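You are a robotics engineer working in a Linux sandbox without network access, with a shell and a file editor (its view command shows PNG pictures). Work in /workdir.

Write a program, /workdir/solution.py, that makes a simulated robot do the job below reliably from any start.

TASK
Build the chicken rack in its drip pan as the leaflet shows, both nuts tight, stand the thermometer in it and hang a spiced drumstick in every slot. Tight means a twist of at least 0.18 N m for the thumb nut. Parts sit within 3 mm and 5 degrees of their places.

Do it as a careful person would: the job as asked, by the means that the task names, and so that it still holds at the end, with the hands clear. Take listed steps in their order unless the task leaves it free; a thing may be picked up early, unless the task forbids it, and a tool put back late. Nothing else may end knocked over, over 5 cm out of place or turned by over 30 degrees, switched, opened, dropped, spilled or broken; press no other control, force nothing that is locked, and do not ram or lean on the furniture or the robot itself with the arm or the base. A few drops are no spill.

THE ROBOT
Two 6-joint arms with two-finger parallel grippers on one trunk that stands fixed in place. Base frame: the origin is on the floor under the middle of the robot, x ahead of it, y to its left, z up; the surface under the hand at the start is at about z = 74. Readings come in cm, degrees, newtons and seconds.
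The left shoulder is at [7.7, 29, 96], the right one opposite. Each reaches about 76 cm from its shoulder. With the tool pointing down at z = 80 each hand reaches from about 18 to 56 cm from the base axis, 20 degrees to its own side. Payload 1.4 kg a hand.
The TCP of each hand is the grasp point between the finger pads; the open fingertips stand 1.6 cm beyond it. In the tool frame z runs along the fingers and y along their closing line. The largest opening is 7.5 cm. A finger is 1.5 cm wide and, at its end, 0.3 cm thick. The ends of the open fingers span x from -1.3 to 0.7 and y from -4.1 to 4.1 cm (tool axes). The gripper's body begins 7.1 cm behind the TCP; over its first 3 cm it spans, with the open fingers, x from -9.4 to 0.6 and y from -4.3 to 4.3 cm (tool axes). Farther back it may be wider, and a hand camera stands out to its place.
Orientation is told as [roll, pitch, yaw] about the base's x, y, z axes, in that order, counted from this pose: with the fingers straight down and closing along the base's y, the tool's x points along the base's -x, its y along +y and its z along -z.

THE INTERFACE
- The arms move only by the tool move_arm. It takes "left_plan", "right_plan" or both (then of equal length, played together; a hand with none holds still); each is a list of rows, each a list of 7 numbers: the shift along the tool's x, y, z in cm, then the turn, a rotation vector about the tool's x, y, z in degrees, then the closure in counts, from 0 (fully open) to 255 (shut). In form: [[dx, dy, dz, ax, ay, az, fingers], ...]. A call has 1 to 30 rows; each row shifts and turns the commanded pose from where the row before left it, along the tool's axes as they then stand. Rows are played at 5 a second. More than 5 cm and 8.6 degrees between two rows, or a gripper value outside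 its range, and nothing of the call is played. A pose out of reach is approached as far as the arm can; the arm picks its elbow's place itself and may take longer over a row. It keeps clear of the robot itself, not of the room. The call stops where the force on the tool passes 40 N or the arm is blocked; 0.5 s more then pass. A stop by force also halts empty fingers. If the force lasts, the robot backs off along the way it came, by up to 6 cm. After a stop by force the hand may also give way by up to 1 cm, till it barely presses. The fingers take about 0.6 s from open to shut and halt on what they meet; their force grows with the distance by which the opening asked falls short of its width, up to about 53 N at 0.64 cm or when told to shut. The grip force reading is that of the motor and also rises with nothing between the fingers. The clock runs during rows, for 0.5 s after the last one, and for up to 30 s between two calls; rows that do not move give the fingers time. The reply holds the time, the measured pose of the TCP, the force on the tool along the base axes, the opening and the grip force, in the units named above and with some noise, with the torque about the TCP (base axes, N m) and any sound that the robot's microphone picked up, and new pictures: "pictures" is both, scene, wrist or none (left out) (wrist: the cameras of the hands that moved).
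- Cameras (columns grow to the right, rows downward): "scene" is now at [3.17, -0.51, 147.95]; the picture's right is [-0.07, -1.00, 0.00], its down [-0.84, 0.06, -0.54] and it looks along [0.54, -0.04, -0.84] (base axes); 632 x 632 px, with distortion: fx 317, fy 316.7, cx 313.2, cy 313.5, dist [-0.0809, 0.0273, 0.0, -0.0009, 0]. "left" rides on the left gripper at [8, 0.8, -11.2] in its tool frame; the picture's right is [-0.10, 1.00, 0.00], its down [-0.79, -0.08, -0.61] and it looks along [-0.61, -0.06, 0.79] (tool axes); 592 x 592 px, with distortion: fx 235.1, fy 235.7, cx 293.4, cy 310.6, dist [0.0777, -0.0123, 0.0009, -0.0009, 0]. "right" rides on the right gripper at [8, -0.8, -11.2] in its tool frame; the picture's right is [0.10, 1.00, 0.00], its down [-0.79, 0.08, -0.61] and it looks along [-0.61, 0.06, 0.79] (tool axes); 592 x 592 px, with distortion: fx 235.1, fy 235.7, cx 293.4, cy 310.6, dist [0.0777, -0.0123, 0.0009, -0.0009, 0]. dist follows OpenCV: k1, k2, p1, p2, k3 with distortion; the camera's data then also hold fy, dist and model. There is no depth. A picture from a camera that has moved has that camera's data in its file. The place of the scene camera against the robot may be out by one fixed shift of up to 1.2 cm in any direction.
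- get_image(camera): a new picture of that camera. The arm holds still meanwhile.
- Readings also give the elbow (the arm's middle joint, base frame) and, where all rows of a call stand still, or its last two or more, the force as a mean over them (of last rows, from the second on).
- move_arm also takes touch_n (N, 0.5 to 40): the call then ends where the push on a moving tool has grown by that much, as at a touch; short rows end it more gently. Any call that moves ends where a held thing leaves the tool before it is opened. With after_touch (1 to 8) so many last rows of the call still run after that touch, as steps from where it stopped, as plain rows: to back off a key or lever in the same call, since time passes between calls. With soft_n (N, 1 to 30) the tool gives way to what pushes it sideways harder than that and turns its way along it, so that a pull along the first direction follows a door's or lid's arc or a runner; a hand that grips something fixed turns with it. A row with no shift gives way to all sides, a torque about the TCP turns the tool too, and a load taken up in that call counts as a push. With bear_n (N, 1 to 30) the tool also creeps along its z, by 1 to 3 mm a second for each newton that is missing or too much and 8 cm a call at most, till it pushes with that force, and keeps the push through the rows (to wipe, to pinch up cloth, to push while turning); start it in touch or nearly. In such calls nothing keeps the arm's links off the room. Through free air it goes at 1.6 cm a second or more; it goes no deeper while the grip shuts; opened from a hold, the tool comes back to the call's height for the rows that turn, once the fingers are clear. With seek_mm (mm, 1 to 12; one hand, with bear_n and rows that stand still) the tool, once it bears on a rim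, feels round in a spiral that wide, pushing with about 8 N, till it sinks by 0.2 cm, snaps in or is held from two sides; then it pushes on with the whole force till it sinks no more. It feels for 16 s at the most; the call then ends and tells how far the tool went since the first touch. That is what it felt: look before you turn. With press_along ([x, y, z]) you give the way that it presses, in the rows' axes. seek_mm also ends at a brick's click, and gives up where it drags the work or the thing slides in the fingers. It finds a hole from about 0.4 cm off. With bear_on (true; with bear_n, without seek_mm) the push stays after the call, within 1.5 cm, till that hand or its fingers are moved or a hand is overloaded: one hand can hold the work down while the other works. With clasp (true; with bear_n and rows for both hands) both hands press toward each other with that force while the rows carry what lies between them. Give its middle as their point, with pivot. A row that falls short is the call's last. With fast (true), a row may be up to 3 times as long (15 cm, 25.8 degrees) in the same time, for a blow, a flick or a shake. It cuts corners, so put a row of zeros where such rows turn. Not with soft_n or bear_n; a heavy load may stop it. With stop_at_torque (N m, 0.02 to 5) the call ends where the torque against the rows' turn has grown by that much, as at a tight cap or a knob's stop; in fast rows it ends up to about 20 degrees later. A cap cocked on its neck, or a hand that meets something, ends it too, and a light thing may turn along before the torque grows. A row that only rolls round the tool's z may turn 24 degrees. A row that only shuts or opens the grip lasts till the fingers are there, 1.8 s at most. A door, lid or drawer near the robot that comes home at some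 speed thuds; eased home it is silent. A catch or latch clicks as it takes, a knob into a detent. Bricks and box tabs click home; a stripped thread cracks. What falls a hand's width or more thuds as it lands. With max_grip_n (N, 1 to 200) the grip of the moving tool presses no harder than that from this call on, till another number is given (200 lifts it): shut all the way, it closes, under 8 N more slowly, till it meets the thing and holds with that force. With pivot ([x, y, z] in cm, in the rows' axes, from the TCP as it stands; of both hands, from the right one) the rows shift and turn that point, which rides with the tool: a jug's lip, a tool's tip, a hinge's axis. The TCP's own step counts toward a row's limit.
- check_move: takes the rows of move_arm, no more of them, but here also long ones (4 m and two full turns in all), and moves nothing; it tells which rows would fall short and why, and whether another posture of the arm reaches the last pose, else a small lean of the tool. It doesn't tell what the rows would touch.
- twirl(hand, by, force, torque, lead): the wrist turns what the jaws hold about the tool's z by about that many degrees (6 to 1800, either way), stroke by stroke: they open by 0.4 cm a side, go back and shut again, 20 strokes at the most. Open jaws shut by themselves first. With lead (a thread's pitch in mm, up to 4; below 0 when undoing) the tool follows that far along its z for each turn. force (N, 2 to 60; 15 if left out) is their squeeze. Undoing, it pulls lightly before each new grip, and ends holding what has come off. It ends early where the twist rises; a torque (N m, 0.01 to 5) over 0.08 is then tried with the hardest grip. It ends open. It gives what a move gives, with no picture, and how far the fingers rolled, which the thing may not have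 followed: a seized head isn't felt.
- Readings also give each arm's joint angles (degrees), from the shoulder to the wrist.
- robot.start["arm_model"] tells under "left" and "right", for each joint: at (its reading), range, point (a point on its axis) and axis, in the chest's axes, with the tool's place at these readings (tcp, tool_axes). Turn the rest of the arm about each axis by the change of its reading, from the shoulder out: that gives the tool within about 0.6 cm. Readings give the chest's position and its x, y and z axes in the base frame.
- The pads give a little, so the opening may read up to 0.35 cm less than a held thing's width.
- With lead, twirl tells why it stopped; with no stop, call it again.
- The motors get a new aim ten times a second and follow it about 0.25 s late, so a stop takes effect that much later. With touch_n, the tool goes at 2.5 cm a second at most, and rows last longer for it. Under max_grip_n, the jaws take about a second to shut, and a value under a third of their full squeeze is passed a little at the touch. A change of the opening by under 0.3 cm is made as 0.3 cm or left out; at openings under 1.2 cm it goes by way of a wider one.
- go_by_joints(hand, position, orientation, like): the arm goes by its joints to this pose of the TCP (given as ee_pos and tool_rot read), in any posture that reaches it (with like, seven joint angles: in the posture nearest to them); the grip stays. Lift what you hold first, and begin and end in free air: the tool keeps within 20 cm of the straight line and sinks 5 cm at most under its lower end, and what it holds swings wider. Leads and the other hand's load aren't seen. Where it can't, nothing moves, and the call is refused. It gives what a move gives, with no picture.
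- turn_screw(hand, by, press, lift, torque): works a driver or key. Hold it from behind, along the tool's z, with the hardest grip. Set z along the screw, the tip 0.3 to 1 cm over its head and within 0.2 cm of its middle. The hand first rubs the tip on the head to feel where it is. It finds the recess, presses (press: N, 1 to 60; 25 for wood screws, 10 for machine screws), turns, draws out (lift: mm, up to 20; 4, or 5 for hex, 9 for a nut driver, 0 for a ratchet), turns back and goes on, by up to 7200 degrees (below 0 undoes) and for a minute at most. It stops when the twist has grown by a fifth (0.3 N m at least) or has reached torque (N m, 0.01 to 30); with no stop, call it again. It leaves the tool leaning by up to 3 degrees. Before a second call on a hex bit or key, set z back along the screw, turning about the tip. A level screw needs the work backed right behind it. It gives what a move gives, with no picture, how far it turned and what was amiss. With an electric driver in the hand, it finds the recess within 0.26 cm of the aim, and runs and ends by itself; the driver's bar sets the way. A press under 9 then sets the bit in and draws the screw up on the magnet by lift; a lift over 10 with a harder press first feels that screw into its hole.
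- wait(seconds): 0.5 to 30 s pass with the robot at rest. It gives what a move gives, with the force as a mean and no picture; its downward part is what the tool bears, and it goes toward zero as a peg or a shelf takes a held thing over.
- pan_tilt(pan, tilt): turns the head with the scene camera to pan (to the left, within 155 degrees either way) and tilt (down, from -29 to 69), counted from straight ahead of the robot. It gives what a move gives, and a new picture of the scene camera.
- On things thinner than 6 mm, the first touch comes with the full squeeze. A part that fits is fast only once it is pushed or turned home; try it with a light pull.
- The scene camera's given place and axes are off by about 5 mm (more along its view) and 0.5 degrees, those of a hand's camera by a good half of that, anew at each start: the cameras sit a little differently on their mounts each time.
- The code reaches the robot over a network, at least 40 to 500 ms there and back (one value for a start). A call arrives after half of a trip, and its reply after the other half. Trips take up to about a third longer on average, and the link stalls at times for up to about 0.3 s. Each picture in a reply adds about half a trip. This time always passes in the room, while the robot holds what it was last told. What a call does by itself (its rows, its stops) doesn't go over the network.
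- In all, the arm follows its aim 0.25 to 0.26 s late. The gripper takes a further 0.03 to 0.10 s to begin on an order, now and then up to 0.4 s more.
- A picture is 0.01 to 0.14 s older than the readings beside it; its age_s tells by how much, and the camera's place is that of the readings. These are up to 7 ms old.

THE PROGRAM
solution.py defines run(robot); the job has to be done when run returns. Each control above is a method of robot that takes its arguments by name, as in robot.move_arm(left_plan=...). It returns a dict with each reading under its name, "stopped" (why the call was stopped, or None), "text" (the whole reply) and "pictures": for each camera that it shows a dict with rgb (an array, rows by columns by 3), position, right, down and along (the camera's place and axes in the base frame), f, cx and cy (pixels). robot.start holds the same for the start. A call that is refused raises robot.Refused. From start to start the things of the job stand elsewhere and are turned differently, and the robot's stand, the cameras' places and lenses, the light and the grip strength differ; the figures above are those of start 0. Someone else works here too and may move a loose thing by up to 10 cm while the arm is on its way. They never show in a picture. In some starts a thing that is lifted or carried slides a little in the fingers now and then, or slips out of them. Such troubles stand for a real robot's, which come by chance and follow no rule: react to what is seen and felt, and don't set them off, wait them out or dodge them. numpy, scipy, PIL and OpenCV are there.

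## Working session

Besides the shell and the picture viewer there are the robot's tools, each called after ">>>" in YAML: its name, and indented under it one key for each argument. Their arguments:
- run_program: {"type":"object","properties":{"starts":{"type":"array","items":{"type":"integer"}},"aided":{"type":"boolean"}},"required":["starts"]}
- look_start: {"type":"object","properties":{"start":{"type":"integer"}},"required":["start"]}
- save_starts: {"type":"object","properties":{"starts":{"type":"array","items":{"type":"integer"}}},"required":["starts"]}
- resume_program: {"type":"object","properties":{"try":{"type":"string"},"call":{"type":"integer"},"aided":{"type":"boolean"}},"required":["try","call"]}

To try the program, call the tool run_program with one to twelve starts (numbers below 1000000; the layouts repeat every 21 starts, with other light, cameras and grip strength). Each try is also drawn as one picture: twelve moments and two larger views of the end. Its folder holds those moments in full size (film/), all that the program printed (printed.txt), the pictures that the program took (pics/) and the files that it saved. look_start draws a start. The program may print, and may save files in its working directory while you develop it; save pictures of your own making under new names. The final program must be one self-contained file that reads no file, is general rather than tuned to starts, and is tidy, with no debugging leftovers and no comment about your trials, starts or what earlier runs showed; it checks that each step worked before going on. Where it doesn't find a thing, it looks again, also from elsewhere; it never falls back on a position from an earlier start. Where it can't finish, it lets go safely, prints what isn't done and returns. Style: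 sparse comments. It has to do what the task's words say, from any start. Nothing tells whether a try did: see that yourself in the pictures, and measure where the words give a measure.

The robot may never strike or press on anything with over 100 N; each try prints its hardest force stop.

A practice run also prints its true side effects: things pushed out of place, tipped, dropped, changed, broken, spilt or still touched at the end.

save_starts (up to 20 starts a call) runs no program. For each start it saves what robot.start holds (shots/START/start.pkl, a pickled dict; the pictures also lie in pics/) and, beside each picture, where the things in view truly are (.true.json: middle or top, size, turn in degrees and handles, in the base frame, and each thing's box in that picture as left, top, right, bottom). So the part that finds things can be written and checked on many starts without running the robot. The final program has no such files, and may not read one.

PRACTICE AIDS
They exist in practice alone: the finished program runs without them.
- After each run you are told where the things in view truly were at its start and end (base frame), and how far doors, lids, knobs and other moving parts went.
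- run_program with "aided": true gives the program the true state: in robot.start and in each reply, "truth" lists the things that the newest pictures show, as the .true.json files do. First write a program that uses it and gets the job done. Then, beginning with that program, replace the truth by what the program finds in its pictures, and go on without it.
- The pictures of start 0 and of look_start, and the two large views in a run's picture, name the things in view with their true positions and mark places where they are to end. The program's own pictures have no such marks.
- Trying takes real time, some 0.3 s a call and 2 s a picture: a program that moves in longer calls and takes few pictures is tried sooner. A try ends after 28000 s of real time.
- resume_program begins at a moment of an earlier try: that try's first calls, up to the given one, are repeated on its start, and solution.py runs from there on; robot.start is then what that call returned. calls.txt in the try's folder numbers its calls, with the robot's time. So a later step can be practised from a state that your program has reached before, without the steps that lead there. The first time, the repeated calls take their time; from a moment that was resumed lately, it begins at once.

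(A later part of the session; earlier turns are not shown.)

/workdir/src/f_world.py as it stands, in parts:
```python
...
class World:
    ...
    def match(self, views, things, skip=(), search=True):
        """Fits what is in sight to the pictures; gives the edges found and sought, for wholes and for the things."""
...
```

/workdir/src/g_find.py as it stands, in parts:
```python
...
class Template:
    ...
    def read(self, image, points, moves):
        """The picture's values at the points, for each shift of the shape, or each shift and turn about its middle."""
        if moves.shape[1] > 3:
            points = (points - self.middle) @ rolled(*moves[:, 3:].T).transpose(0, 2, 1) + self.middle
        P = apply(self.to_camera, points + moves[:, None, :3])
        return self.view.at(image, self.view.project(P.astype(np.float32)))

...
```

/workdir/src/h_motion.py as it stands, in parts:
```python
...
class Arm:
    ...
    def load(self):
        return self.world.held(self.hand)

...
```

```bash
cd /workdir && cat src/k_carry.py src/j_look.py
```

```text
# ---------------------------------------------------------------- taking and putting down

LIFT = 3.5
STALK = {'drumstick': SHANK, 'thermometer': -3}
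SQUEEZE = {'drumstick': 18, 'thermometer': 30, 'nut': 30, 'pan': 40}
Hop = collections.namedtuple('Hop', 'cost thing arm grip take give way')


def cheapest(hops):
    return min(hops, key=lambda hop: hop.cost, default=None)


def from_above(T):
    return [shifted(T, LIFT * Z), T]


class Carrier(Observer):
    hop = home = None

    def options(self, thing, way, slack, keys=None):
        grips = GRIPS[thing.kind]
        return {(arm, i): reach for arm in self.arms.values() for i, reach in reaches(
            arm, thing, way, slack, {i: g for i, g in enumerate(grips) if keys is None or (arm, i) in keys}).items()}

    def pickups(self, thing):
        """The ways to take a thing; the stalk of a far one may be met askew, as the closing fingers turn it."""
        T = self.world.pose(thing)
        found = (self.options(thing, from_above(T), 1.6) or self.options(thing, from_above(T), 0.9)
                 or self.options(thing, from_above(shifted(T, 0.8 * (thing.parent is self.pan) * Z)), 1.2))
        if thing.kind in STALK and len(found) < 8:
            point = STALK[thing.kind] * Z
            keys = {(arm, i) for arm in self.arms.values() for i, grip in enumerate(GRIPS[thing.kind])
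                    if norm(apply(grip.pose, PAD) - point) < 0.5}
            for skew in (15, -15, 30, -30, 45, -45):
                turned = pose(apply(T, point), Rz(skew) @ T[:3, :3]) @ pose(-point)
                for key, reach in self.options(thing, from_above(turned), 1.6 + abs(skew) / 15, keys).items():
                    reach = reach._replace(cost=reach.cost + abs(skew) / 25, spin=inv(T) @ turned @ reach.spin)
                    found[key] = min(reach, found.get(key, reach), key=lambda r: r.cost)
        return found

    @staticmethod
    def hops(thing, starts, ends, way):
        grips = GRIPS[thing.kind]
        return [Hop(take.cost + ends[arm, i].cost + grips[i].cost, thing, arm, grips[i], take, ends[arm, i], way)
                for (arm, i), take in starts.items() if (arm, i) in ends]

    def detour(self, thing, starts, ends):
        """A hop to a free place; if possible, one from which the next hop reaches the end."""
        T = self.world.pose(thing)
        rests = KINDS[thing.kind][2]
        rests = [rests[0], max(rests, key=lambda rest: rest[2, :3] @ T[2, :3])]
        found, good = [], 0
        for place in itertools.islice(resting_places(self.world, thing, rests), 150 * bool(starts)):
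            way = from_above(place)
            onward = cheapest(self.hops(thing, self.options(thing, way, 1.6, ends), ends, way))
            if found and not onward:
                continue
            hop = cheapest(self.hops(thing, starts, self.options(thing, way, 1.0, starts), way))
            if hop:
                cost = max(hop.cost, onward.cost) + 0.5 * onward.cost if onward else 99
                found.append(hop._replace(cost=cost + 1 + norm(gap(T, place)[:3]) / 40))
                good += bool(onward)
            if good == 8:
                break
        return found

    def make_way(self, thing):
        """Hops that set the block aside for a while, if it is the block that keeps the hand from a thing."""
        block = self.world.one('block')
        if thing is block or not block.known:
            return []
        block.known = False
        hindered = bool(self.pickups(thing))
        block.known = True
        if not hindered:
            return []
        if self.home is None:
            self.home = self.world.pose(block)
        starts, T = self.pickups(block), self.world.pose(thing)
        return [hop._replace(cost=hop.cost - min(norm(gap(T, hop.way[-1])[:3]), 32) / 3)
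                for hop in self.detour(block, starts, starts)]

    def put_back(self):
        self.bring('block', lambda: from_above(self.home))
        self.set_down()
        if norm(gap(self.home, self.world.pose(self.world.one('block'))) / np.repeat([2, 15], 3)) > 1:
            raise Trouble('the block is not back in its place')
        self.home = None

    def plan(self, things, way):
        """The best first hop toward the end of the way, for any one of the things."""
        ends = self.options(things[0], way, 1.0)
        if not ends:
            raise Trouble('the place of the %s is out of reach' % things[0].kind)
        starts = {t: self.pickups(t) for t in things}
        hops = [hop for t in things for hop in self.hops(t, starts[t], ends, way)]
        for t in sorted(things, key=lambda t: -len(starts[t])):
            if not hops or cheapest(hops).cost > 9:
                hops += self.detour(t, starts[t], ends)
        hops = hops or self.make_way(things[0])
        if not hops:
            things[0].lost = True
            raise Trouble('there is no grip on the %s' % things[0].kind)
        return cheapest(hops)

    def replan(self, way, swing=np.eye(4), raised=0.0):
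        """The hop along that way with the grip as it is now, if there is one."""
        hop, clear = self.hop, [shifted(T, raised * Z) for T in way]
        grips = {0: hop.grip._replace(pose=inv(swing @ hop.thing.local))}
        give = (reaches(hop.arm, hop.thing, clear, 1.0, grips) or reaches(hop.arm, hop.thing, clear, 2.2, grips)).get(0)
        if give:
            self.world.respin(hop.thing, inv(give.spin))
            self.hop = hop._replace(give=give, way=way)
        return give

    def slid(self, before):
        return norm(gap(before, self.hop.thing.local) / np.repeat([1, 12], 3)) > 0.6

    def aim(self, T):
        return T @ inv(self.hop.thing.local)

    def miss(self, T, tip=(0, 0, 0)):
        return gap(T, self.world.pose(self.hop.thing), tip)

    def take(self, hop):
        world, arm, thing = self.world, hop.arm, hop.thing

        def target(back):
            return shifted(world.pose(thing) @ hop.take.spin @ hop.grip.pose, back * hop.take.away)

        self.park(self.arms[arm.other])
        arm.jaws(hop.take.opening)
        arm.travel(arm.solve(target(BACK)))
        self.confirm([arm.hand], thing)
        arm.glide(target(2.2))
        self.confirm([arm.hand], thing)
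        arm.settle(target(2.2), PAD, (0.25, 0.25, 0.4, 2, 2, 2))
        arm.glide(target(0))
        self.confirm([arm.hand], thing)
        arm.settle(target(0), PAD, (0.12, 0.12, 0.12, 1, 1, 1))
        if norm(gap(target(0), arm.tool, PAD)[:3]) > 0.7:
            raise Trouble('the hand does not get to the %s' % thing.kind)
        arm.jaws(0, SQUEEZE.get(thing.kind, 200))
        if not -0.55 < arm.width - hop.grip.width < 0.3 + (thing.kind == 'drumstick'):
            thing.lost = True
            arm.jaws(hop.take.opening)
            raise Trouble('the fingers missed the %s' % thing.kind)
        skew = min(angle(hop.take.spin[:3, 2], Z), 50) / 8 * (thing.kind in STALK)
        world.hand_over(thing, arm.hand)
        world.respin(thing, hop.take.spin @ inv(hop.give.spin))
        play = np.array([0.04, 0.15, 0.04, 1, 0.5, 1]) * (1 + skew)
        world.loosen(thing, play, arm.tool[:3, :3], apply(arm.tool, PAD))
        middle = apply(hop.give.spin @ hop.grip.pose, PAD)
        world.assume(thing, lambda T: apply(T, middle)[1:2], [0.04])
        arm.expect(MASS[thing.kind])
        self.hop = hop

    def let_go(self, parent=None):
        hop, arm = self.hop, self.hop.arm
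        arm.press(0 * Z)
        self.world.hand_over(hop.thing, parent)
        self.hop = None
        arm.jaws(max(hop.give.opening, arm.width + 0.9))
        arm.shift(BACK * hop.give.away)
        return hop.thing

    def set_down(self, swing=np.eye(4)):
        world, arm, thing, (above, place) = self.world, self.hop.arm, self.hop.thing, self.hop.way
        arm.travel(arm.solve(self.aim(above) @ inv(swing)))
        planned = swing @ thing.local
        self.look([arm.hand], thing)
        if self.slid(planned) and not self.replan(self.hop.way):
            thing.local = planned
        arm.glide(self.aim(shifted(place, 0.4 * Z)))
        arm.dip(self.miss(place)[2] + 0.15, thing.local[:3, 3])
        self.let_go()
        world.put(thing, shifted(place, gap(place, thing.local)[:3] * [1, 1, 0]), lying(0.3, 3))
        self.confirm([arm.hand], thing)

    def draw_near(self):
        """Slides a thing that is only held askew to where it can be taken well."""
        world, arm, thing = self.world, self.hop.arm, self.hop.thing
        T = world.pose(thing)
        ways = [-8 * Rz(a) @ X for a in sorted(range(-40, 41, 10), key=abs)]
        way = max(ways, key=lambda way: min(1.5, room_for(world, thing, shifted(T, way))))
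        with contextlib.suppress(Dropped):
            arm.glide(shifted(arm.tool, way + 0.2 * Z), push=0 * Z)
        self.let_go()
        self.seek(thing)

    def discard(self):
        """Sets down what is held at any free place; if need be, it swings level in the fingers as it lands."""
        thing = self.hop.thing
        here, rests = self.world.pose(thing), KINDS[thing.kind][2]
        places = [T for some in (rests[:1], rests) for T in sorted(
            itertools.islice(resting_places(self.world, thing, some), 100), key=lambda T: norm(gap(here, T)[:3]))]
        for lean, raised, T in itertools.product((0, 20, -20, 40, -40, 60, -60), (0, 0.7), places):
            swing = pose(PAD, Ry(lean)) @ pose(-PAD)
            if self.replan([shifted(T, (LIFT + thing.shape.extent * abs(swing[0, 2])) * Z), T], swing, raised):
                return self.set_down(swing)
        raise Trouble('there is no place for the %s' % thing.kind)

    def candidates(self, kind, goal):
        """The loose things for a place: one that is in it already, else those on its side of the pan, else all."""
        world = self.world
        loose = [t for t in world.all(kind) if not t.done]
        if not any(t.known for t in loose):
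            self.seek(loose[0])
        loose, across = [t for t in loose if t.known], inv(world.pose(self.pan))[1]
        return ([t for t in loose if norm(gap(world.pose(t), goal)[:3]) < 3]
                or [t for t in loose if (across @ goal)[3] * np.sign(across @ world.pose(t))[3] > 2] or loose)

    def bring(self, kind, way):
        """Brings a loose thing of that kind to the start of a way, changing the grip on the table where needed."""
        for _ in range(6):
            if self.hop and not (self.hop.thing.kind == kind and self.replan(way())):
                self.discard()
            if not self.hop:
                stations = way()
                hop = self.plan(self.candidates(kind, stations[-1]), stations)
                self.take(hop)
                if kind == 'drumstick' and angle(hop.take.spin[:3, 2], Z) > 20:
                    self.draw_near()
                    continue
                inside = norm(self.miss(stations[-1])[:3]) < 3
                hop.arm.shift((1.8 if inside else LIFT) * Z)
                for T in stations[-2::-1] if inside and kind in STALK else ():
                    hop.arm.shift(-self.miss(T)[:3])
                if inside and kind == 'brace' and hop.way is stations:
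                    hop.arm.glide(self.aim(stations[-2]), point=hop.thing.local[:3, 3])
                taken = hop.thing.local
                self.confirm([hop.arm.hand], hop.thing)
                if self.slid(taken) and not self.replan(hop.way):
                    continue
                if hop.way is not stations:
                    self.set_down()
                    continue
            arm = self.hop.arm
            if norm(self.miss(way()[-2]) / np.repeat([1, 8], 3)) > 2.8:
                arm.travel(arm.solve(self.aim(way()[0])))
            return arm
        raise Trouble('no grip on the %s leads to its place' % kind)

    def withdraw(self, arm):
        """Takes the hand out of a tight spot."""
        if arm.load:
            way = self.hop.way
            distances = [norm(self.miss(T)[:3]) for T in way]
            if min(distances) < 3:
                for T in way[:max(1, np.argmin(distances))][::-1]:
                    arm.glide(self.aim(T), push=0 * Z)
        elif arm.clearance([arm.q])[0] < 1.5:
            if arm.closure == 255:
                arm.jaws(arm.width + 1.2)
            ways = [share * Z - (1 - share) * arm.tool[:3, 2] for share in (0, 0.5, 1)]
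            goals = np.array([shifted(arm.tool, 3 * unit(way)) for way in ways])
            Q = arm.solve(goals)
            arm.glide(goals[np.argmax(arm.clearance(Q) + np.minimum(spare(Q).min(1), 0))], push=0 * Z)

    def recover(self, dropped, afresh):
        """After trouble: frees the hands, and finds what has fallen or been moved."""
        world = self.world
        if self.hop:
            arm, thing, width = self.hop.arm, self.hop.thing, self.hop.grip.width
            with contextlib.suppress(Dropped):
                arm.play([], 2)
            empty = arm.width < min(width - 0.6, 0.25) or width < 0.6 and (dropped or thing.lost)
            if empty or arm.closure < 255 or thing is self.pan:
                placed = thing is not self.pan and norm(gap(world.pose(self.pan), world.pose(thing))[:2] / (16, 8)) < 1
                world.hand_over(thing, self.pan if placed else None)
                thing.lost, self.hop = True, None
        for arm in self.arms.values():
            arm.mishaps.append(arm.q)
            with contextlib.suppress(Trouble):
                self.withdraw(arm)
        if self.hop and self.hop.thing.lost:
            thing, thing.lost = self.hop.thing, False
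            seen = world.follow([self.picture(self.hop.arm.hand)], [thing], [0.5, 1, 1.5, 2] * 6)
            afresh |= seen.get(thing, 1) < SEEN + 0.1
        for thing in world.things:
            if thing.lost:
                self.seek(thing)
        if self.hop and afresh:
            self.discard()


# ---------------------------------------------------------------- looking

PARK = np.array([-50, -10, 100, 70, 90, 0.0])
LIKELY = {'table': 0.1, 'block': 0.25, 'nut': 0.4, 'thermometer': 0.5}
LARGE = ('leaflet', 'board', 'drumstick', 'pan', 'rail', 'brace', 'upright')
SMALL = ('block', 'thermometer', 'nut')
APART = {'board': 20, 'nut': 2.5, 'drumstick': 3}


class Observer:
    def __init__(self, robot):
        self.robot = robot
        self.world = World(robot.start)
        self.arms = {h: Arm(robot, self.world, h) for h in HANDS}
        self.pan = self.world.one('pan')
        self.views = collections.deque(maxlen=5)

    def picture(self, camera):
        self.views.append(self.world.view(camera, self.robot.get_image(camera=camera)['pictures'][camera]))
        return self.views[-1]

    def look(self, cameras, *things):
        return self.world.follow([self.picture(camera) for camera in cameras], things)

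    def confirm(self, cameras, *things):
        """Makes sure that the things are about where they are thought to be; tells whether all were in sight."""
        for _ in range(2):
            seen = self.look(cameras, *things)
            missing = [t for t in things if seen.get(t, 1) < SEEN]
            if not missing:
                return all(t in seen for t in things)
        for t in missing:
            t.lost = True
        raise Trouble('the %s is not where it was' % missing[0].kind)

    def park(self, arm):
        if norm((arm.q - PARK) * LEVER) > 5:
            arm.travel(PARK)

    def free_arm(self, point):
        return min(self.arms.values(), key=lambda arm: norm(point - shoulder(arm.hand)) + 99 * bool(arm.load))

    def face(self, arm, points, near, far, lowest=35, unlike=()):
        """Brings a hand's camera to where it sees the points, if possible not along the given directions."""
        world, rng, n = self.world, self.world.rng, 6000
        points = np.reshape(points, (-1, 3))
        A = Rz(rng.uniform(0, 360, n)) @ Ry(rng.uniform(90 + lowest, 175, n)) @ Rz(rng.uniform(0, 360, n))
        distance, aside = rng.uniform(near, far, n), rng.uniform(-25, 25, n)
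        eyes = points.mean(0) - distance[:, None] * A[:, :, 2]
        T = np.tile(np.eye(4), (n, 1, 1))
        T[:, :3, :3] = A @ Rx(aside) @ Ry(rng.uniform(5, 25, n))
        T[:, :3, 3] = eyes - T[:, :3, :3] @ world.mount[arm.hand][:3, 3]
        Q = arm.solve(T)
        cost = 2 * distance / near + strain(Q) + np.linalg.norm((Q - arm.q) * LEVER, axis=1) / 60 + abs(aside) / 80
        cost += sum(2.5 * (A[:, :, 2] @ unit(way)) ** 2 for way in unlike)
        best = [i for i in np.argsort(cost) if spare(Q[i]).min() > 2][:400]
        options = []
        for i in np.array(best)[arm.clearance(Q[best], load=arm.load, apart=4.5) > 2.5][:90] if best else ():
            there = copy.copy(world)
            there.q = {**world.q, arm.hand: Q[i] - world.joint_error(arm.hand, Q[i])}
            lost = there.hidden(arm.hand, eyes[i], points + 2.2 * unit(eyes[i] - points))
            lost |= there.behind_robot(arm.hand, eyes[i], points)
            seen = apply(inv(T[i] @ world.mount[arm.hand]), points)
            options.append((cost[i] + 8 * (lost | (abs(seen[:, :2]).max(1) > 1.05 * seen[:, 2])).mean(), i))
        if options:
            arm.travel(Q[min(options)[1]])
        elif far < 60:
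            self.face(arm, points, near + 5, far + 20, min(lowest, 20), unlike)
        else:
            raise Trouble('there is no place to look from')

    def accept(self, things, found, least):
        """Gives the best poses that were found to things of one kind that are still missing."""
        world, kind, balls = self.world, things[0].kind, things[0].shape.balls

        def apart(other, T):
            M = inv(world.pose(other)) @ T
            room = other.shape.distance(apply(M, balls[:, :3])) - balls[:, 3]
            return norm(M[:3, 3]) > APART.get(kind, 4) and (room > -0.8).all()

        for score, T in found:
            thing = next((t for t in things if not t.known), None)
            if thing and score > least and all(apart(t, T) for t in world.all(kind) if t.known):
                flat = min(angle(T[2, :3], rest[2, :3]) for rest in KINDS[kind][2]) < 0.1
                if kind in ('pan', 'block'):
                    same = [T @ pose(R=Rz(a)) for a in range(0, 360, KINDS[kind][1])]
                    T = max(same, key=lambda U: U[:, 0] @ thing.local[:, 0])
                world.put(thing, T, lying(1.0, 4) if flat else np.repeat([0.7, 5], 3))

    def scan(self, views, kinds, centre=(55, 0), radius=65):
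        for things in map(self.world.all, kinds):
            if not all(t.known for t in things):
                missing = next(t for t in things if not t.known)
                found = find(self.world, views, missing, centre, radius, count=6 + len(things))
                self.accept(things, found, LIKELY.get(missing.kind, 0.45))

    def tour(self, arm, points):
        """Looks at these points of the table from close by, and forgets what does not show there."""
        shares = collections.defaultdict(list)
        for point in points:
            self.face(arm, self.on_top(*point), 28, 45, 45)
            for thing, share in self.look([arm.hand]).items():
                shares[thing].append(share)
        for thing in shares:
            if thing.kind in GRIPS and self.free_arm(thing.local[:3, 3]) is arm:
                thing.known &= bool(max(shares[thing]) > 0.25)

    def survey(self):
        world, left, right = self.world, *self.arms.values()
        for arm in self.arms.values():
            arm.travel(np.r_[min(arm.q[0], 25), PARK[1:]])
            self.park(arm)
        for t in world.things:
            t.known = False
        view = world.view('scene', self.robot.pan_tilt(pan=-4, tilt=60)['pictures']['scene'])
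        self.scan([view], LARGE[:4], radius=40)
        if not self.pan.known:
            raise Trouble('the pan is not in sight')
        self.scan([view], ['table'], self.pan.local[:3, 3] + 13.5 * X, 5.5)
        self.scan([view], LARGE[4:])
        world.see(view, search=False)
        self.tour(left, ((20, 42), (25, 30), (18, 0)))
        self.park(left)
        self.views.append(view)
        self.scan(self.views, LARGE)
        self.tour(right, ((15, -5), (10, -38), (28, -42), (42, -35)))
        self.scan(self.views, LARGE + SMALL)
        world.see(self.views[-1], search=False)

    def on_top(self, x, y):
        """A point over the table, counted from the middle of its near edge."""
        return self.world.one('table').local[:3, 3] + [x - TABLE_HALF[0], y, 2]

    def inspect(self, thing):
        """Looks at a thing closely from two sides; tells whether it is there."""
        world, along = self.world, []
        for _ in range(2):
            middle = apply(world.pose(thing), thing.shape.middle)
            arm = self.free_arm(middle)
            self.face(arm, middle, 18 + 0.5 * thing.shape.extent, 40, 40, along)
            along = [middle - world.camera(arm.hand)[0][:3, 3]]
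            if self.look([arm.hand], *[self.pan] * (thing.parent is self.pan), thing).get(thing, 0) < SEEN + 0.1:
                return False
        return world.overlap(thing) < 0.6

    def overlook(self, centre, height):
        """Pictures of a part of the table from several sides, with the hand kept above a given height."""
        arm, along = self.free_arm(centre), []
        if not self.arms[arm.other].load:
            self.park(self.arms[arm.other])
        if arm.tool[2, 3] < TABLE + height + 5:
            self.park(arm)
        try:
            arm.floor = TABLE + height - 1
            for _ in range(3):
                self.face(arm, centre + np.r_[9 * circle(7), 3 * circle(3)], 26, 42, 45, along)
                self.look([arm.hand])
                along = [centre - self.world.camera(arm.hand)[0][:3, 3]]
            self.park(arm)
        finally:
            arm.floor = 0
        self.look(['scene'])
        return list(self.views)[-4:]

    def seek(self, thing):
        """Looks for a thing about where it was last, and then all over the table."""
        world = self.world
        if thing.known and thing.parent is self.pan:
            world.unsettle(thing, 0.15)
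            if self.inspect(thing):
                thing.lost = False
                return
        last = world.pose(thing)[:3, 3] * [1, 1, 0] + (TABLE + 2) * Z if thing.known else self.on_top(20, -40)
        everywhere = [self.on_top(x, y) for x in (12, 36) for y in (-38, -13, 13, 38)]
        places = [(last, 15)] * thing.known + [(p, 21) for p in sorted(everywhere, key=lambda p: norm(p - last))]
        for arm in self.arms.values():
            if not arm.load:
                self.park(arm)
        thing.known = thing.lost = thing.done = False
        for centre, radius in places:
            views = self.overlook(centre, thing.shape.high[2])
            for guess in find(world, views, thing, centre, radius, True)[:3]:
                self.accept([thing], [guess], 0.22 if centre is last else 0.3)
                if thing.known and self.inspect(thing):
                    return
                thing.known = False
        raise Trouble('the %s cannot be found' % thing.kind)
```

```bash
cd /workdir && for d in runs/045_* runs/046_*; do echo "== $d"; grep -h "choose" $d/printed.txt | python -c "
import sys,re
for l in sys.stdin:
    pass
" ; done >/dev/null; cat v/br3.py; grep -A2 -h choose runs/045_start153/printed.txt | head -20
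```

```text
import pickle,sys,glob,re,numpy as np
for d in sorted(sum([glob.glob('/workdir/runs/'+a) for a in sys.argv[1:]],[])):
    L=pickle.load(open(d+'/log.pkl','rb')); T=open(d+'/dbg.txt').read().split('\n'); on=False; out=[]
    def truth(n):
        for k in range(n,max(n-3,0),-1):
            b=[t for t in L[k][2].get('truth') or [] if 'brace' in t['name']]
            if b: return '%.1f/%d'%(b[0]['centre'][2]-76.2,b[0]['tilt'])
    for l in T:
        if 'STEP' in l: on='the brace' in l; on and out.append('\n   ')
        if not on: continue
        if 'FORCED' in l: out.append('F')
        m=re.match(r'\s*(\d+)\s+(seen|deep|choose)\s*\[([^\]]*)',l)
        if m:
            v=[float(x) for x in m[3].split()]
            if m[2]=='deep': out.append('(%.2f'%v[2])
            if m[2]=='seen': out.append('%.2f y%.2f T%s)'%(v[2],v[1],truth(int(m[1]))))
            if m[2]=='choose': out.append('CH %.2f o%.2f d%.2f,%.2f T%s'%(v[0],max(v[1:16]),*v[16:],truth(int(m[1]))))
    print(d.split('start')[-1],*out)
```

```bash
cd /workdir && cat x/brace.py x/brace2.py x/dev.py
```

```text
def run(robot):
    r, j = begin(robot); t0=time.time(); w=j.world
    steps=j.steps; j.steps=lambda: itertools.islice(steps(),3); j.looked_over=True
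    seat=j.seat; modes=[]; sign=1 if int(robot.start['left_ee_pos'][0]*100)%2 else -1
    def tru(tag):
        T=r.last.get('truth') or []; b=[t for t in T if 'brace' in t['name']]
        s='%s z%.1f t%d'%(tag,b[0]['centre'][2]-76.2,b[0]['tilt']) if b else tag+' ?'
        say('TRUE',s); print(s,end='; ')
    def seat2(entry,cameras,within,tip=(0,0,0),*a,**k):
        if j.hop.thing.kind!='brace' or not modes: return seat(entry,cameras,within,tip,*a,**k)
        mode=modes.pop(); arm=j.hop.arm; aside=sign*(.27 if mode=='level' else -.33)*entry()[:3,1]
        j.hover(entry,aside,cameras,within,tip)
        for _ in range(2): j.level(shifted(entry(),aside-0.55*Z),tip)
        j.confirm(cameras,j.pan,j.hop.thing); tru(mode)
        if mode=='diamond':
            arm.glide(shifted(arm.tool,-0.5*Z),0.25,0*Z); brace=j.let_go(j.pan)
            j.check_brace(brace,lambda near=0.,far=0.: bridging(j.across(CHEEK,FLOOR+FOOT+.6),12.5,near,far))
            raise Trouble('no diamond')
    j.seat=seat2; cb=j.check_brace
    def cb2(b,g):
        try: cb(b,g)
        finally: tru('checked roll %d ok %d'%(angle(w.pose(b)[:3,2],Z),b.done))
    j.check_brace=cb2
    try:
        modes.append('level'); j.work()
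        if not j.open_steps():
            b=w.one('brace'); b.done=False; modes.append('diamond'); j.build()
    except Exception: say(traceback.format_exc()); print(traceback.format_exc()[-100:])
    say('END',list(j.open_steps()),'sim',j.arms['right'].reply['time'],'wall',time.time()-t0); print('open:',len(j.open_steps()))
    r.save()

def run(robot):
    r, j = begin(robot); t0=time.time(); w=j.world
    steps=j.steps; j.steps=lambda: itertools.islice(steps(),3); j.looked_over=True
    hover=j.hover; offs=[]; sign=1 if int(robot.start['left_ee_pos'][0]*100)%2 else -1
    def hover2(entry,aside,*a):
        if j.hop.thing.kind=='brace' and offs: aside=sign*offs.pop()*entry()[:3,1]; say('FORCED')
        return hover(entry,aside,*a)
    j.hover=hover2; cb=j.check_brace
    def cb2(b,g):
        try: cb(b,g)
        finally:
            T=[t for t in r.last.get('truth') or [] if 'brace' in t['name']]
            print('ok %d'%b.done,T and 'z%.1f t%d;'%(T[0]['centre'][2]-76.2,T[0]['tilt']),end=' ')
    j.check_brace=cb2
    try:
        j.work()
        for o in (.25,-.25,None):
            if not j.open_steps():
                w.one('brace').done=False; offs[:]=[o]*bool(o); j.build()
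    except Exception: say(traceback.format_exc()); print(traceback.format_exc()[-100:])
    say('END',list(j.open_steps()),'sim',j.arms['right'].reply['time'],'wall',time.time()-t0); print('open:',len(j.open_steps()))
    r.save()

# ---- development aids
import pickle, time, traceback
np.set_printoptions(precision=2, suppress=True, linewidth=190)
KIND={'drip pan':'pan','rack upright':'upright','cross brace':'brace','slotted rail':'rail','oven thermometer':'thermometer','spiced drumstick':'drumstick','thumb nut':'nut'}
MID={'pan':1,'upright':8.2,'brace':0,'rail':1,'thermometer':0,'drumstick':0,'nut':.9}
def true_pose(t):
    k=KIND[t['name']]
    R=Rz(t['yaw'])@Rx(t['tilt']) if k in('drumstick','thermometer') else Rz(t['yaw']+90)
    return k,pose(np.array(t['centre'])-R[:,2]*MID[k],R)
class Recorder:
    def __init__(s, robot):
        s.robot=robot; s.Refused=robot.Refused; s.start=robot.start; s.log=[('start',{},s.pack(robot.start))]
    def pack(s,r):
        r=dict(r)
        if r.get('pictures'): r['pictures']={c:{**p,'rgb':BASE[0]+len(getattr(s,'log')) if 'log' in vars(s) else None} for c,p in r['pictures'].items()}
        return r
    def __getattr__(s,name):
        def f(**kw):
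            r=getattr(s.robot,name)(**kw); s.log.append((name,kw,s.pack(r))); s.last=r; return r
        return f
    def save(s): pickle.dump(s.log,open('log.pkl','wb'))
def room18(w,truth):
    for t in truth:
        k,T=true_pose(t); w.put(next(a for a in w.all(k) if not a.known),T,lying(.04,.3))
    w.put(w.one('leaflet'),pose((59.96,-11.95,74),Rz(3.03)),lying(.3,.5)); w.put(w.one('block'),pose((50,-41,74)),lying(.1,.5))
    w.put(w.all('board')[0],pose((40.5,-25.65,74),Rz(1)),lying(.3,.5)); w.put(w.all('board')[1],pose((38.4,18.4,74),Rz(-2.7)),lying(.3,.5)); w.put(w.one('table'),pose((53,-3,74)),lying(.5,.2))
LOG=open('dbg.txt','w'); REC=[]
def say(*a):
    print('%4d'%(len(REC[0].log)-1+BASE[0] if REC else 0),*a,file=LOG,flush=True)
def off(w,t,truth):
    T=w.pose(t); c=[U for k,U in map(true_pose,[a for a in truth or [] if a['name'] in KIND]) if k==t.kind and norm(U[:3,3]-T[:3,3])<5]
    if not c: return None
    m=[0,0,MID[t.kind]]; return min((apply(T,m)-apply(U,m) for U in c),key=norm)
def report(w,truth):
    for t in w.things:
        if t.kind!='drumstick' or not t.known: say('  ',t.kind,t.known and (w.pose(t)[:3,3],round(heading(w.pose(t)[:,0])),off(w,t,truth)))
def instrument(j,r):
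    REC.append(r); w=j.world; look=j.look
    def look2(cameras,*things,**k):
        pre=snapshot(j); A=[w.pose(h) for h in cameras if h!='scene']; L=[t.local for t in things]; t0=time.time(); s=look(cameras,*things,**k); t0=time.time()-t0
        say('see',''.join(c[0] for c in cameras),'inn',*['%.2f'%norm(gap(a,w.pose(h))[:3]) for a,h in zip(A,[c for c in cameras if c!='scene'])],' '.join('%s%d'%(t.kind[:2],min(9,v*10)) for t,v in s.items() if t.kind not in('drumstick','board','leaflet') and t not in things),'d'+''.join('%d'%min(9,v*10) for t,v in s.items() if t.kind=='drumstick' and t not in things),
            *['| %s %.2f moved %.2f/%.1f'%(t.kind[:2],s.get(t,-1),norm(gap(l,t.local)[:3]),norm(gap(l,t.local)[3:])) for t,l in zip(things,L)],*[off(w,t,r.last.get('truth'))-off(w,j.pan,r.last.get('truth')) for t in things if t is not j.pan and off(w,t,r.last.get('truth')) is not None and off(w,j.pan,r.last.get('truth')) is not None])
        for i,view in zip(range(-len(cameras),0),list(j.views)[-len(cameras):]):
            r.log[i][2]['world']=([(t.known,t.parent if not isinstance(t.parent,Thing) else w.things.index(t.parent),t.local) for t in w.things],w.x.copy(),view.readings,w.mount)
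        if any(s.get(t,1)<.7 or norm(gap(l,t.local)[:3])>.3 for t,l in zip(things,L)): r.log[-1][2]['pre']=pre
        return s
    j.look=look2
    plan=j.plan
    def plan2(things,way):
        t0=time.time(); hop=plan(things,way); thing=hop.thing; T=w.pose(thing)@hop.take.spin@hop.grip.pose; U=hop.way[-1]@hop.give.spin@hop.grip.pose
        say('PLAN' if hop.way is way else 'DETOUR',thing.kind,'%.0fs'%(time.time()-t0),hop.arm.hand,'w',hop.grip.width,'%.1f'%hop.take.opening,'at',T[:3,3].round(),'q',hop.arm.solve(T).round(),'to',U[:3,3].round(),'q',hop.arm.solve(U).round(),'cost %.1f %.1f %.1f'%(hop.take.cost,hop.give.cost,hop.cost)); return hop
    j.plan=plan2
    for a in j.arms.values():
        def wrap_(a=a,jaws=a.jaws,call=a.call):
            def jaws2(*x,**k): jaws(*x,**k); x[0]==0 and LOUD[0]<50 and say('jaws',x,a.width,a.reply[a.hand+'_grasp_force'])
            def call2(*x,**k):
                try: return call(*x,**k)
                except Trouble as e: x[0]!="move_arm" and say("REFUSED",e); raise
                finally:
                    extra=[l for l in a.reply['text'].split('\n') if not l.startswith(('left_','right_','time','chest','head','left joints','right joints','stops so far'))]
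                    if extra: say('TEXT',extra)
            def settle2(goal,point=(0,0,0),*x,settle=a.settle,**k):
                n=len(r.log); f=a.follow; L=[gap(goal,a.tool,point)]
                def f2(*y,**z): f(*y,**z); L.append(gap(goal,a.tool,point))
                a.follow=f2
                try: return settle(goal,point,*x,**k)
                finally:
                    del a.follow; len(L)>LOUD[0] and say("settle",*[l[:3] for l in L])
            a.jaws=jaws2; a.call=call2; a.settle=settle2
        wrap_()
    global find
    f0=find
    def find2(w,views,thing,*a,**k):
        t0=time.time(); f=f0(w,views,thing,*a,**k); g=[]
        for s,T in f:
            if all(norm(T[:3,3]-U[:3,3])>4 for _,U in g): g.append((s,T))
        say('find',thing.kind,'%.0fs'%(time.time()-t0),' '.join('%.2f(%.0f,%.0f)'%(s,T[0,3],T[1,3]) for s,T in g[:len(w.all(thing.kind))+2][-4:])); return f
    find=find2
def stare(j,arm,point,way,near,far=None,spread=12):
    w=j.world; n=6000; rng=w.rng; d=unit(unit(way)+rng.normal(size=(n,3))*math.radians(spread)); x=unit(np.cross(rng.normal(size=(n,3)),d))
    C=np.tile(np.eye(4),(n,1,1)); C[:,:3,:3]=np.stack([x,np.cross(d,x),d],-1)@Rx(rng.uniform(-40,-5,n)); r=rng.uniform(near,far or near+3,n); C[:,:3,3]=point-d*r[:,None]
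    Q=arm.solve(C@inv(w.mount[arm.hand])); ok=spare(Q).min(1)>2; Q,d,r=Q[ok],d[ok],r[ok]; ok=arm.clearance(Q,load=arm.load)>1.2; Q,d,r=Q[ok],d[ok],r[ok]
    arm.travel(Q[np.argmin(strain(Q)+20*(1-d@unit(way))+4*r/near)])
def snapshot(j):
    w=j.world; n=len(REC[0].log)-1+BASE[0]; idx=lambda p:w.things.index(p) if isinstance(p,Thing) else p
    return pickle.dumps(dict(n=n,things=[{**{k:v for k,v in vars(t).items() if k!='shape'},'parent':idx(t.parent)} for t in w.things],
           w={k:v for k,v in vars(w).items() if k not in('things','see')},arms={h:{k:({x:y for x,y in v.items() if x!='pictures'} if k=='reply' else v) for k,v in vars(a).items() if k not in('robot','world') and not callable(v)} for h,a in j.arms.items()},
           job={k:v for k,v in vars(j).items() if isinstance(v,(int,float,np.ndarray,str))},hop=j.hop and (j.hop.cost,idx(j.hop.thing),j.hop.arm.hand,tuple(j.hop.grip),tuple(j.hop.take),tuple(j.hop.give),j.hop.way)))
def checkpoint(j,name):
    n=len(REC[0].log)-1+BASE[0]; open('ck%d.pkl'%n,'wb').write(snapshot(j))
BASE=[0]; LOUD=[2]
def restore(j,path):
    if '@' in path: path,i=path.split('@'); d=pickle.loads(pickle.load(open(path+'/log.pkl','rb'))[int(i)][2]['ck'])
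    else: d=pickle.load(open(path,'rb'))
    w=j.world; vars(w).update(d['w']); BASE[0]=d['n']; vars(j).update(d['job'])
    for t,v in zip(w.things,d['things']):
        vars(t).update(v)
        if isinstance(t.parent,int): t.parent=w.things[t.parent]
    for h,a in j.arms.items(): vars(a).update({k:v for k,v in d['arms'][h].items() if not(k.startswith('drag') and len(v)!=len(a.drag))})
    if 'aim' not in d['w']: w.aim={h:d['arms'][h]['aim'] for h in HANDS}; w.adrift=set(HANDS)
    h=d.get('hop'); j.hop=h and Hop(h[0],w.things[h[1]],j.arms[h[2]],Grip(*h[3]),Reach(*h[4]),Reach(*h[5]),h[6])
def begin(robot,resume=None):
    r=Recorder(robot)
    if resume:
        s=pickle.load(open('/workdir/shots/0/start.pkl','rb')); r.start={**s,**{k:v for k,v in robot.start.items() if k!='pictures'}}
    j=Job(r)
    if resume: restore(j,'/workdir/runs/'+resume)
    instrument(j,r); return r,j
```

```bash
cd /workdir && for r in 045 046; do v/py v/br3.py "${r}*" | tr ')' '\n' | grep -o 'CH [^F(]*\|^[0-9]* *$' | tr '\n' '|' | fold -w 230; echo; done
```

```text
107 |CH 0.59 o0.78 d0.91,0.96 T0.7/38 |CH 0.96 o0.63 d0.54,0.57 T0.0/0 |CH 0.48 o0.48 d0.83,0.88 T0.7/48 |CH 1.00 o0.65 d0.41,0.54 T0.0/90|142 |CH 0.82 o0.48 d0.54,0.13 T0.0/90 |CH 0.59 o0.69 d0.79,0.83 T0.7/40 |CH 0.94 o0.78 d0.8
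4,0.73 T0.0/0|150 |CH 0.90 o0.75 d0.56,0.69 T0.0/90 |CH 0.61 o0.77 d0.89,0.91 T0.7/43 |CH 0.97 o0.61 d0.45,0.68 T0.0/0|153 |CH 0.61 o0.77 d0.81,0.85 T0.7/50 |CH 0.96 o0.76 d0.66,0.53 T0.0/0 |CH 0.64 o0.70 d0.92,0.81 T0.7/47 |CH 0.
95 o0.88 d0.66,0.55 T0.0/90|157 |CH 0.60 o0.65 d0.90,0.93 T0.7/51 |CH 0.98 o0.70 d0.53,0.57 T0.0/0 |CH 0.63 o0.70 d0.88,0.91 T0.7/44 |CH 0.98 o0.62 d0.60,0.54 T0.0/90|163 |CH 0.61 o0.47 d0.70,0.93 T0.7/52 |CH 0.97 o0.64 d0.50,0.67
 T0.0/0 |CH 0.60 o0.60 d0.73,0.89 T0.7/48 |CH 0.91 o0.64 d0.42,0.64 T0.0/90|168 |CH 0.60 o0.76 d0.84,0.84 T0.7/49 |CH 0.99 o0.67 d0.48,0.80 T0.0/0 |CH 0.56 o0.62 d0.95,0.88 T0.7/48 |CH 1.03 o0.45 d0.39,0.64 T0.0/90|170 |CH 0.88 o0
.58 d0.45,0.55 T0.0/90 |CH 0.82 o0.59 d0.56,0.74 T0.0/90|171 |CH 0.92 o0.71 d0.54,0.62 T0.0/90 |CH 0.56 o0.59 d0.81,0.74 T0.7/40 |CH 0.99 o0.72 d0.72,0.50 T0.0/0|174 |CH 0.95 o0.74 d0.53,0.66 T0.0/90 |CH 0.58 o0.43 d0.89,0.86 T0.7
/46 |CH 1.02 o0.71 d0.77,0.56 T0.0/0|186 |CH 0.58 o0.55 d0.77,0.82 T0.7/51 |CH 0.96 o0.60 d0.65,0.53 T0.0/0 |CH 0.37 o0.77 d0.51,0.41 T0.6/7 |CH 0.99 o0.57 d0.53,0.70 T0.0/0|88 |    |CH 0.49 o0.57 d0.81,0.88 T0.7/54 |CH 0.99 o0.70
 d0.81,0.61 T0.0/90 |CH 0.40 o0.53 d0.75,0.72 T0.7/35 |CH 0.86 o0.61 d0.58,0.71 T0.0/90|
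114 | |CH 0.88 o0.65 d0.53,0.71 T0.0/0 |CH 0.89 o0.72 d0.56,0.83 T0.0/0 |CH 1.00 o0.70 d0.57,0.78 T0.0/0 |CH 0.99 o0.76 d0.51,0.80 T0.0/0|142 |CH 0.80 o0.77 d0.64,0.82 T0.0/0 |    |    |    |    |    |   |149 |CH 0.93 o0.70 d0.75,
0.61 T0.0/0 |CH 0.83 o0.72 d0.64,0.42 T0.0/0 |CH 0.94 o0.66 d0.44,0.77 T0.0/0 |CH 0.90 o0.70 d0.67,0.47 T0.0/0|150 |CH 0.95 o0.63 d0.47,0.73 T0.0/0 |CH 0.94 o0.65 d0.82,0.61 T0.0/0 |CH 0.90 o0.67 d0.67,0.64 T0.0/0 |CH 0.94 o0.69 d
0.52,0.52 T0.0/0|153 |CH 0.83 o0.57 d0.77,0.72 T0.0/0 |CH 0.97 o0.76 d0.75,0.88 T0.0/0 |CH 0.42 o0.77 d0.33,0.26 T0.9/4 |   |157 | |CH 0.99 o0.78 d0.42,0.74 T0.0/0 |CH 0.93 o0.77 d0.79,0.60 T0.0/0 |CH 0.96 o0.65 d0.54,0.60 T0.0/0 
|CH 0.91 o0.75 d0.70,0.58 T0.0/0|168 |CH 0.92 o0.60 d0.53,0.67 T0.0/0 |CH 0.91 o0.69 d0.53,0.81 T0.0/0 |CH 0.89 o0.65 d0.47,0.67 T0.0/0 |CH 0.99 o0.67 d0.54,0.82 T0.0/0|170 |CH 0.85 o0.66 d0.52,0.50 T0.0/0 |CH 0.89 o0.49 d0.49,0.5
9 T0.0/0 |CH 0.82 o0.46 d0.40,0.66 T0.0/0 |CH 0.88 o0.70 d0.75,0.66 T0.0/0|174 |CH 0.99 o0.67 d0.54,0.71 T0.0/0 |CH 0.95 o0.57 d0.51,0.57 T0.0/0 |CH 0.94 o0.59 d0.69,0.53 T0.0/0 |CH 1.06 o0.79 d0.55,0.83 T0.0/0|88 |CH 0.88 o0.52 d
0.77,0.69 T0.0/0 |CH 0.91 o0.53 d0.57,0.43 T0.0/0 |CH 0.90 o0.56 d0.56,0.78 T0.0/0 |CH 0.90 o0.59 d0.50,0.56 T0.0/0|
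```

```bash
cd /workdir && grep -n "STEP\|TROUBLE\|FORCED\|choose" runs/046_start153/dbg.txt | cut -c1-200 | head -40
```

```text
19:  24 STEP the far upright 62.5 37.9
44:  70 STEP the near upright 149.3 101.6
59: 101 STEP the brace 204.7 189.7
82: 156   choose [0.83 0.57 0.34 0.33 0.46 0.2  0.22 0.2  0.32 0.19 0.42 0.26 0.36 0.27 0.26 0.36 0.77 0.72]
85: 160 STEP the brace 327.3 319.4
93: 177 FORCED
109: 210   choose [0.97 0.54 0.67 0.55 0.56 0.76 0.71 0.58 0.72 0.71 0.74 0.47 0.6  0.52 0.49 0.69 0.75 0.88]
111: 214 STEP the brace 435.7 427.3
119: 231 FORCED
142: 275   choose [0.42 0.77 0.35 0.25 0.44 0.47 0.46 0.33 0.35 0.62 0.4  0.38 0.32 0.49 0.21 0.35 0.33 0.26]
144: 275 TROUBLE the brace does not sit right ['fit_brace2449', 'check_brace2465']
145: 275 STEP the brace 537.8 546.1
210: 441 TROUBLE the upright cannot be found ['fit_brace2421', 'review2362', 'seek1945']
211: 441 STEP the far upright 1108.7 1068.8
266: 574 TROUBLE the upright cannot be found ['fit_upright2402', 'bring2167', 'candidates2155', 'seek1945']
267: 574 STEP the far upright 1299.5 1567.9
340: 757 TROUBLE no grip on the upright leads to its place ['fit_upright2402', 'bring2189']
341: 757 STEP putting back the block 2019.0 1788.1
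350: 777 STEP the far upright 2050.8 1788.1
357: 787 TROUBLE the block is not where it was ['fit_upright2402', 'bring2168', 'take2086', 'confirm1792']
365: 804 STEP putting back the block 2127.8 1788.1
374: 823 STEP the far upright 2158.9 1788.1
426: 950 TROUBLE no grip on the upright leads to its place ['fit_upright2402', 'bring2189']
427: 950 STEP putting back the block 2387.4 1788.1
431: 956 TROUBLE the block is not where it was ['put_back2031', 'bring2168', 'take2081', 'confirm1792']
439: 972 STEP putting back the block 2452.0 1788.1
448: 997 STEP the far upright 2502.1 1788.1
453:1005 TROUBLE the block is not where it was ['fit_upright2402', 'bring2168', 'take2083', 'confirm1792']
461:1023 STEP putting back the block 2582.0 1788.1
470:1043 STEP the far upright 2612.2 1788.1
476:1050 TROUBLE the block is not where it was ['fit_upright2402', 'bring2168', 'take2083', 'confirm1792']
484:1067 STEP putting back the block 2682.4 1788.1
493:1087 STEP the far upright 2713.5 1788.1
499:1097 TROUBLE the block is not where it was ['fit_upright2402', 'bring2168', 'take2086', 'confirm1792']
507:1115 STEP putting back the block 2796.3 1788.1
```

```bash
cd /workdir && cat > v/br4.py <<'E'
import pickle,sys,glob,re,os,numpy as np
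rows=[]
for d in sorted(glob.glob('/workdir/runs/0[234]*')):
    if not os.path.exists(d+'/dbg.txt'): continue
    T=open(d+'/dbg.txt').read().split('\n'); L=None
    for i,l in enumerate(T):
        m=re.match(r'\s*(\d+)\s+choose\s*\[([^\]]*)',l)
        if m:
            v=[float(x) for x in m[2].split()]
            if max(v[1:])>v[0]-0.06:
                try:
                    L=L or pickle.load(open(d+'/log.pkl','rb'))
                    b=[t for t in L[int(m[1])][2].get('truth') or [] if 'brace' in t['name']]
                    t=b and '%.1f/%d'%(b[0]['centre'][2]-76.2,b[0]['tilt'])
                except Exception as e: t='?'
                rows.append((max(v[1:])-v[0],d.split('/')[-1],v[0],int(np.argmax(v[1:]))+1,t))
            else: rows.append(None)
print(len(rows))
for r in sorted(r for r in rows if r): print('%.2f'%r[0],*r[1:])
E
v/py v/br4.py; v/lg 046_start153 214 280 190
```

```text
139
0.00 034_start18 0.69 2 0.0/90
0.02 046_start142 0.8 17 0.0/0
0.24 045_start142 0.59 17 0.7/40
0.24 045_start153 0.61 17 0.7/50
0.24 045_start168 0.6 16 0.7/49
0.24 045_start186 0.58 17 0.7/51
0.25 045_start171 0.56 16 0.7/40
0.27 034_start44 0.5 3 0.7/52
0.28 045_start153 0.64 16 0.7/47
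0.28 045_start157 0.63 17 0.7/44
0.29 045_start163 0.6 17 0.7/48
0.30 045_start150 0.61 17 0.7/43
0.31 045_start174 0.58 16 0.7/46
0.32 045_start163 0.61 17 0.7/52
0.33 045_start157 0.6 17 0.7/51
0.35 045_start88 0.4 16 0.7/35
0.35 046_start153 0.42 1 0.9/4
0.36 034_start6 0.6 1 0.6/3
0.37 045_start107 0.59 17 0.7/38
0.39 045_start168 0.56 16 0.7/48
0.39 045_start88 0.49 17 0.7/54
0.40 045_start107 0.48 17 0.7/48
0.40 045_start186 0.37 4 0.6/7
 214 STEP the brace 435.7 427.3
 214 PLAN brace 0s left w 1.2 2.8 at [49. -1. 77.] q [39. 58. 69. 30. 112. 42.] to [49. -1. 77.] q [39. 58. 70. 30. 112. 42.] cost 0.9 1.0 3.9
 219 see l 0.06 | br 0.91 0.01/0.1 [-0.11 0.03 -0.02]
 221 see l 0.04 | br 0.79 0.01/0.1 [-0.11 0.03 -0.03]
 223 see l 0.12 | br 0.75 0.01/0.1 [-0.11 0.02 -0.03]
 225 jaws (0, 200) 1.14 53.2
 228 see l 0.07 | br 0.99 0.04/0.4 [-0.13 0.03 -0.06]
 231 see lr 0.04 0.05 | pa 0.92 0.01/0.0 | br 0.76 0.03/0.5 [-0.11 -0.03 -0.07]
 231 FORCED
 234 see lr 0.08 0.02 | pa 0.87 0.01/0.0 | br 0.74 0.01/0.2 [-0.15 -0.01 -0.08]
 234 over [-0.06 0.17 0.05 0.02 -0.33 -0.25]
 236 down [-0.12 0.05 -0.29 -0.43 0.14 -0.31] [0.4 -0.4 1.2] [0. 0. 1.]
 237 down [-0.04 -0.05 -0.29 -0.17 0.27 0.06] [-1.7 2. 0.5] [0. 0. 1.]
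 240 see lr 0.10 0.05 | pa 0.88 0.01/0.0 | br 0.77 0.01/0.3 [-0.13 -0.01 -0.09]
 240 over [-0. 0.11 0.24 0.02 0.11 0.06]
 242 down [-0.07 0.07 -0.25 0.24 0.21 0.07] [0.3 0.4 2.6] [0. 0. 1.]
 243 down [-0.08 0.05 -0.29 0.08 0.26 -0.16] [0.8 1. 2.2] [0. 0. 1.]
 246 see lr 0.13 0.04 | pa 0.90 0.01/0.0 | br 0.70 0.34/2.3 [-0.16 0.05 0.15]
 246 over [0.03 -0.09 1.04 -0.28 1.76 -0.93]
 248 settle [0.03 -0.09 1.04] [-0.07 -0.08 0.08] [-0.04 -0.07 0.09]
 250 see lr 0.05 0.03 | pa 0.92 0.00/0.0 | br 0.71 0.24/1.5 [-0.2 0.07 -0.05]
 250 over [-0.05 -0.22 -0.43 2.34 -0.53 0.38]
 252 settle [-0.05 -0.22 -0.43] [-0.29 -0.28 -0.2] [0.12 -0.02 -0.19]
 254 see lr 0.03 0.04 | pa 0.75 0.01/0.0 | br 0.69 0.00/0.3 [-0.15 0.05 -0.05]
 254 over [0.08 -0.01 -0.17 1.56 0.56 0.18]
 255 down [-0.06 -0.01 -0.04 -0.32 0.38 -0.46] [1.9 -1.6 -0.4] [0. 0. 1.]
 256 stir [0.38 0.02 -0.63 0.16 -1.01 0.3] [2.6 -2.5 -1.5]
 257 deep [0.19 -0.12 -0.8 -0.23 -0.47 0.29] [-1.5 3.2 1.2]
 259 see lr 0.08 0.06 | pa 0.81 0.01/0.0 | br 0.69 0.02/0.3 [-0.23 -0.03 -0.05]
 259 seen [0.11 -0.11 -0.77 0.01 -0.29 0.27]
 260 jaws (0, 3) 1.2 5.7
 275 choose [0.42 0.77 0.35 0.25 0.44 0.47 0.46 0.33 0.35 0.62 0.4 0.38 0.32 0.49 0.21 0.35 0.33 0.26]
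 275 left [0.04 -0.03 0.05] [-0. -0.1 1.67]
 275 TROUBLE the brace does not sit right ['fit_brace2449', 'check_brace2465']
 275 STEP the brace 537.8 546.1
 278 see l 0.03 | pa 0.85 0.05/0.0 | up 0.30 0.00/0.0
```

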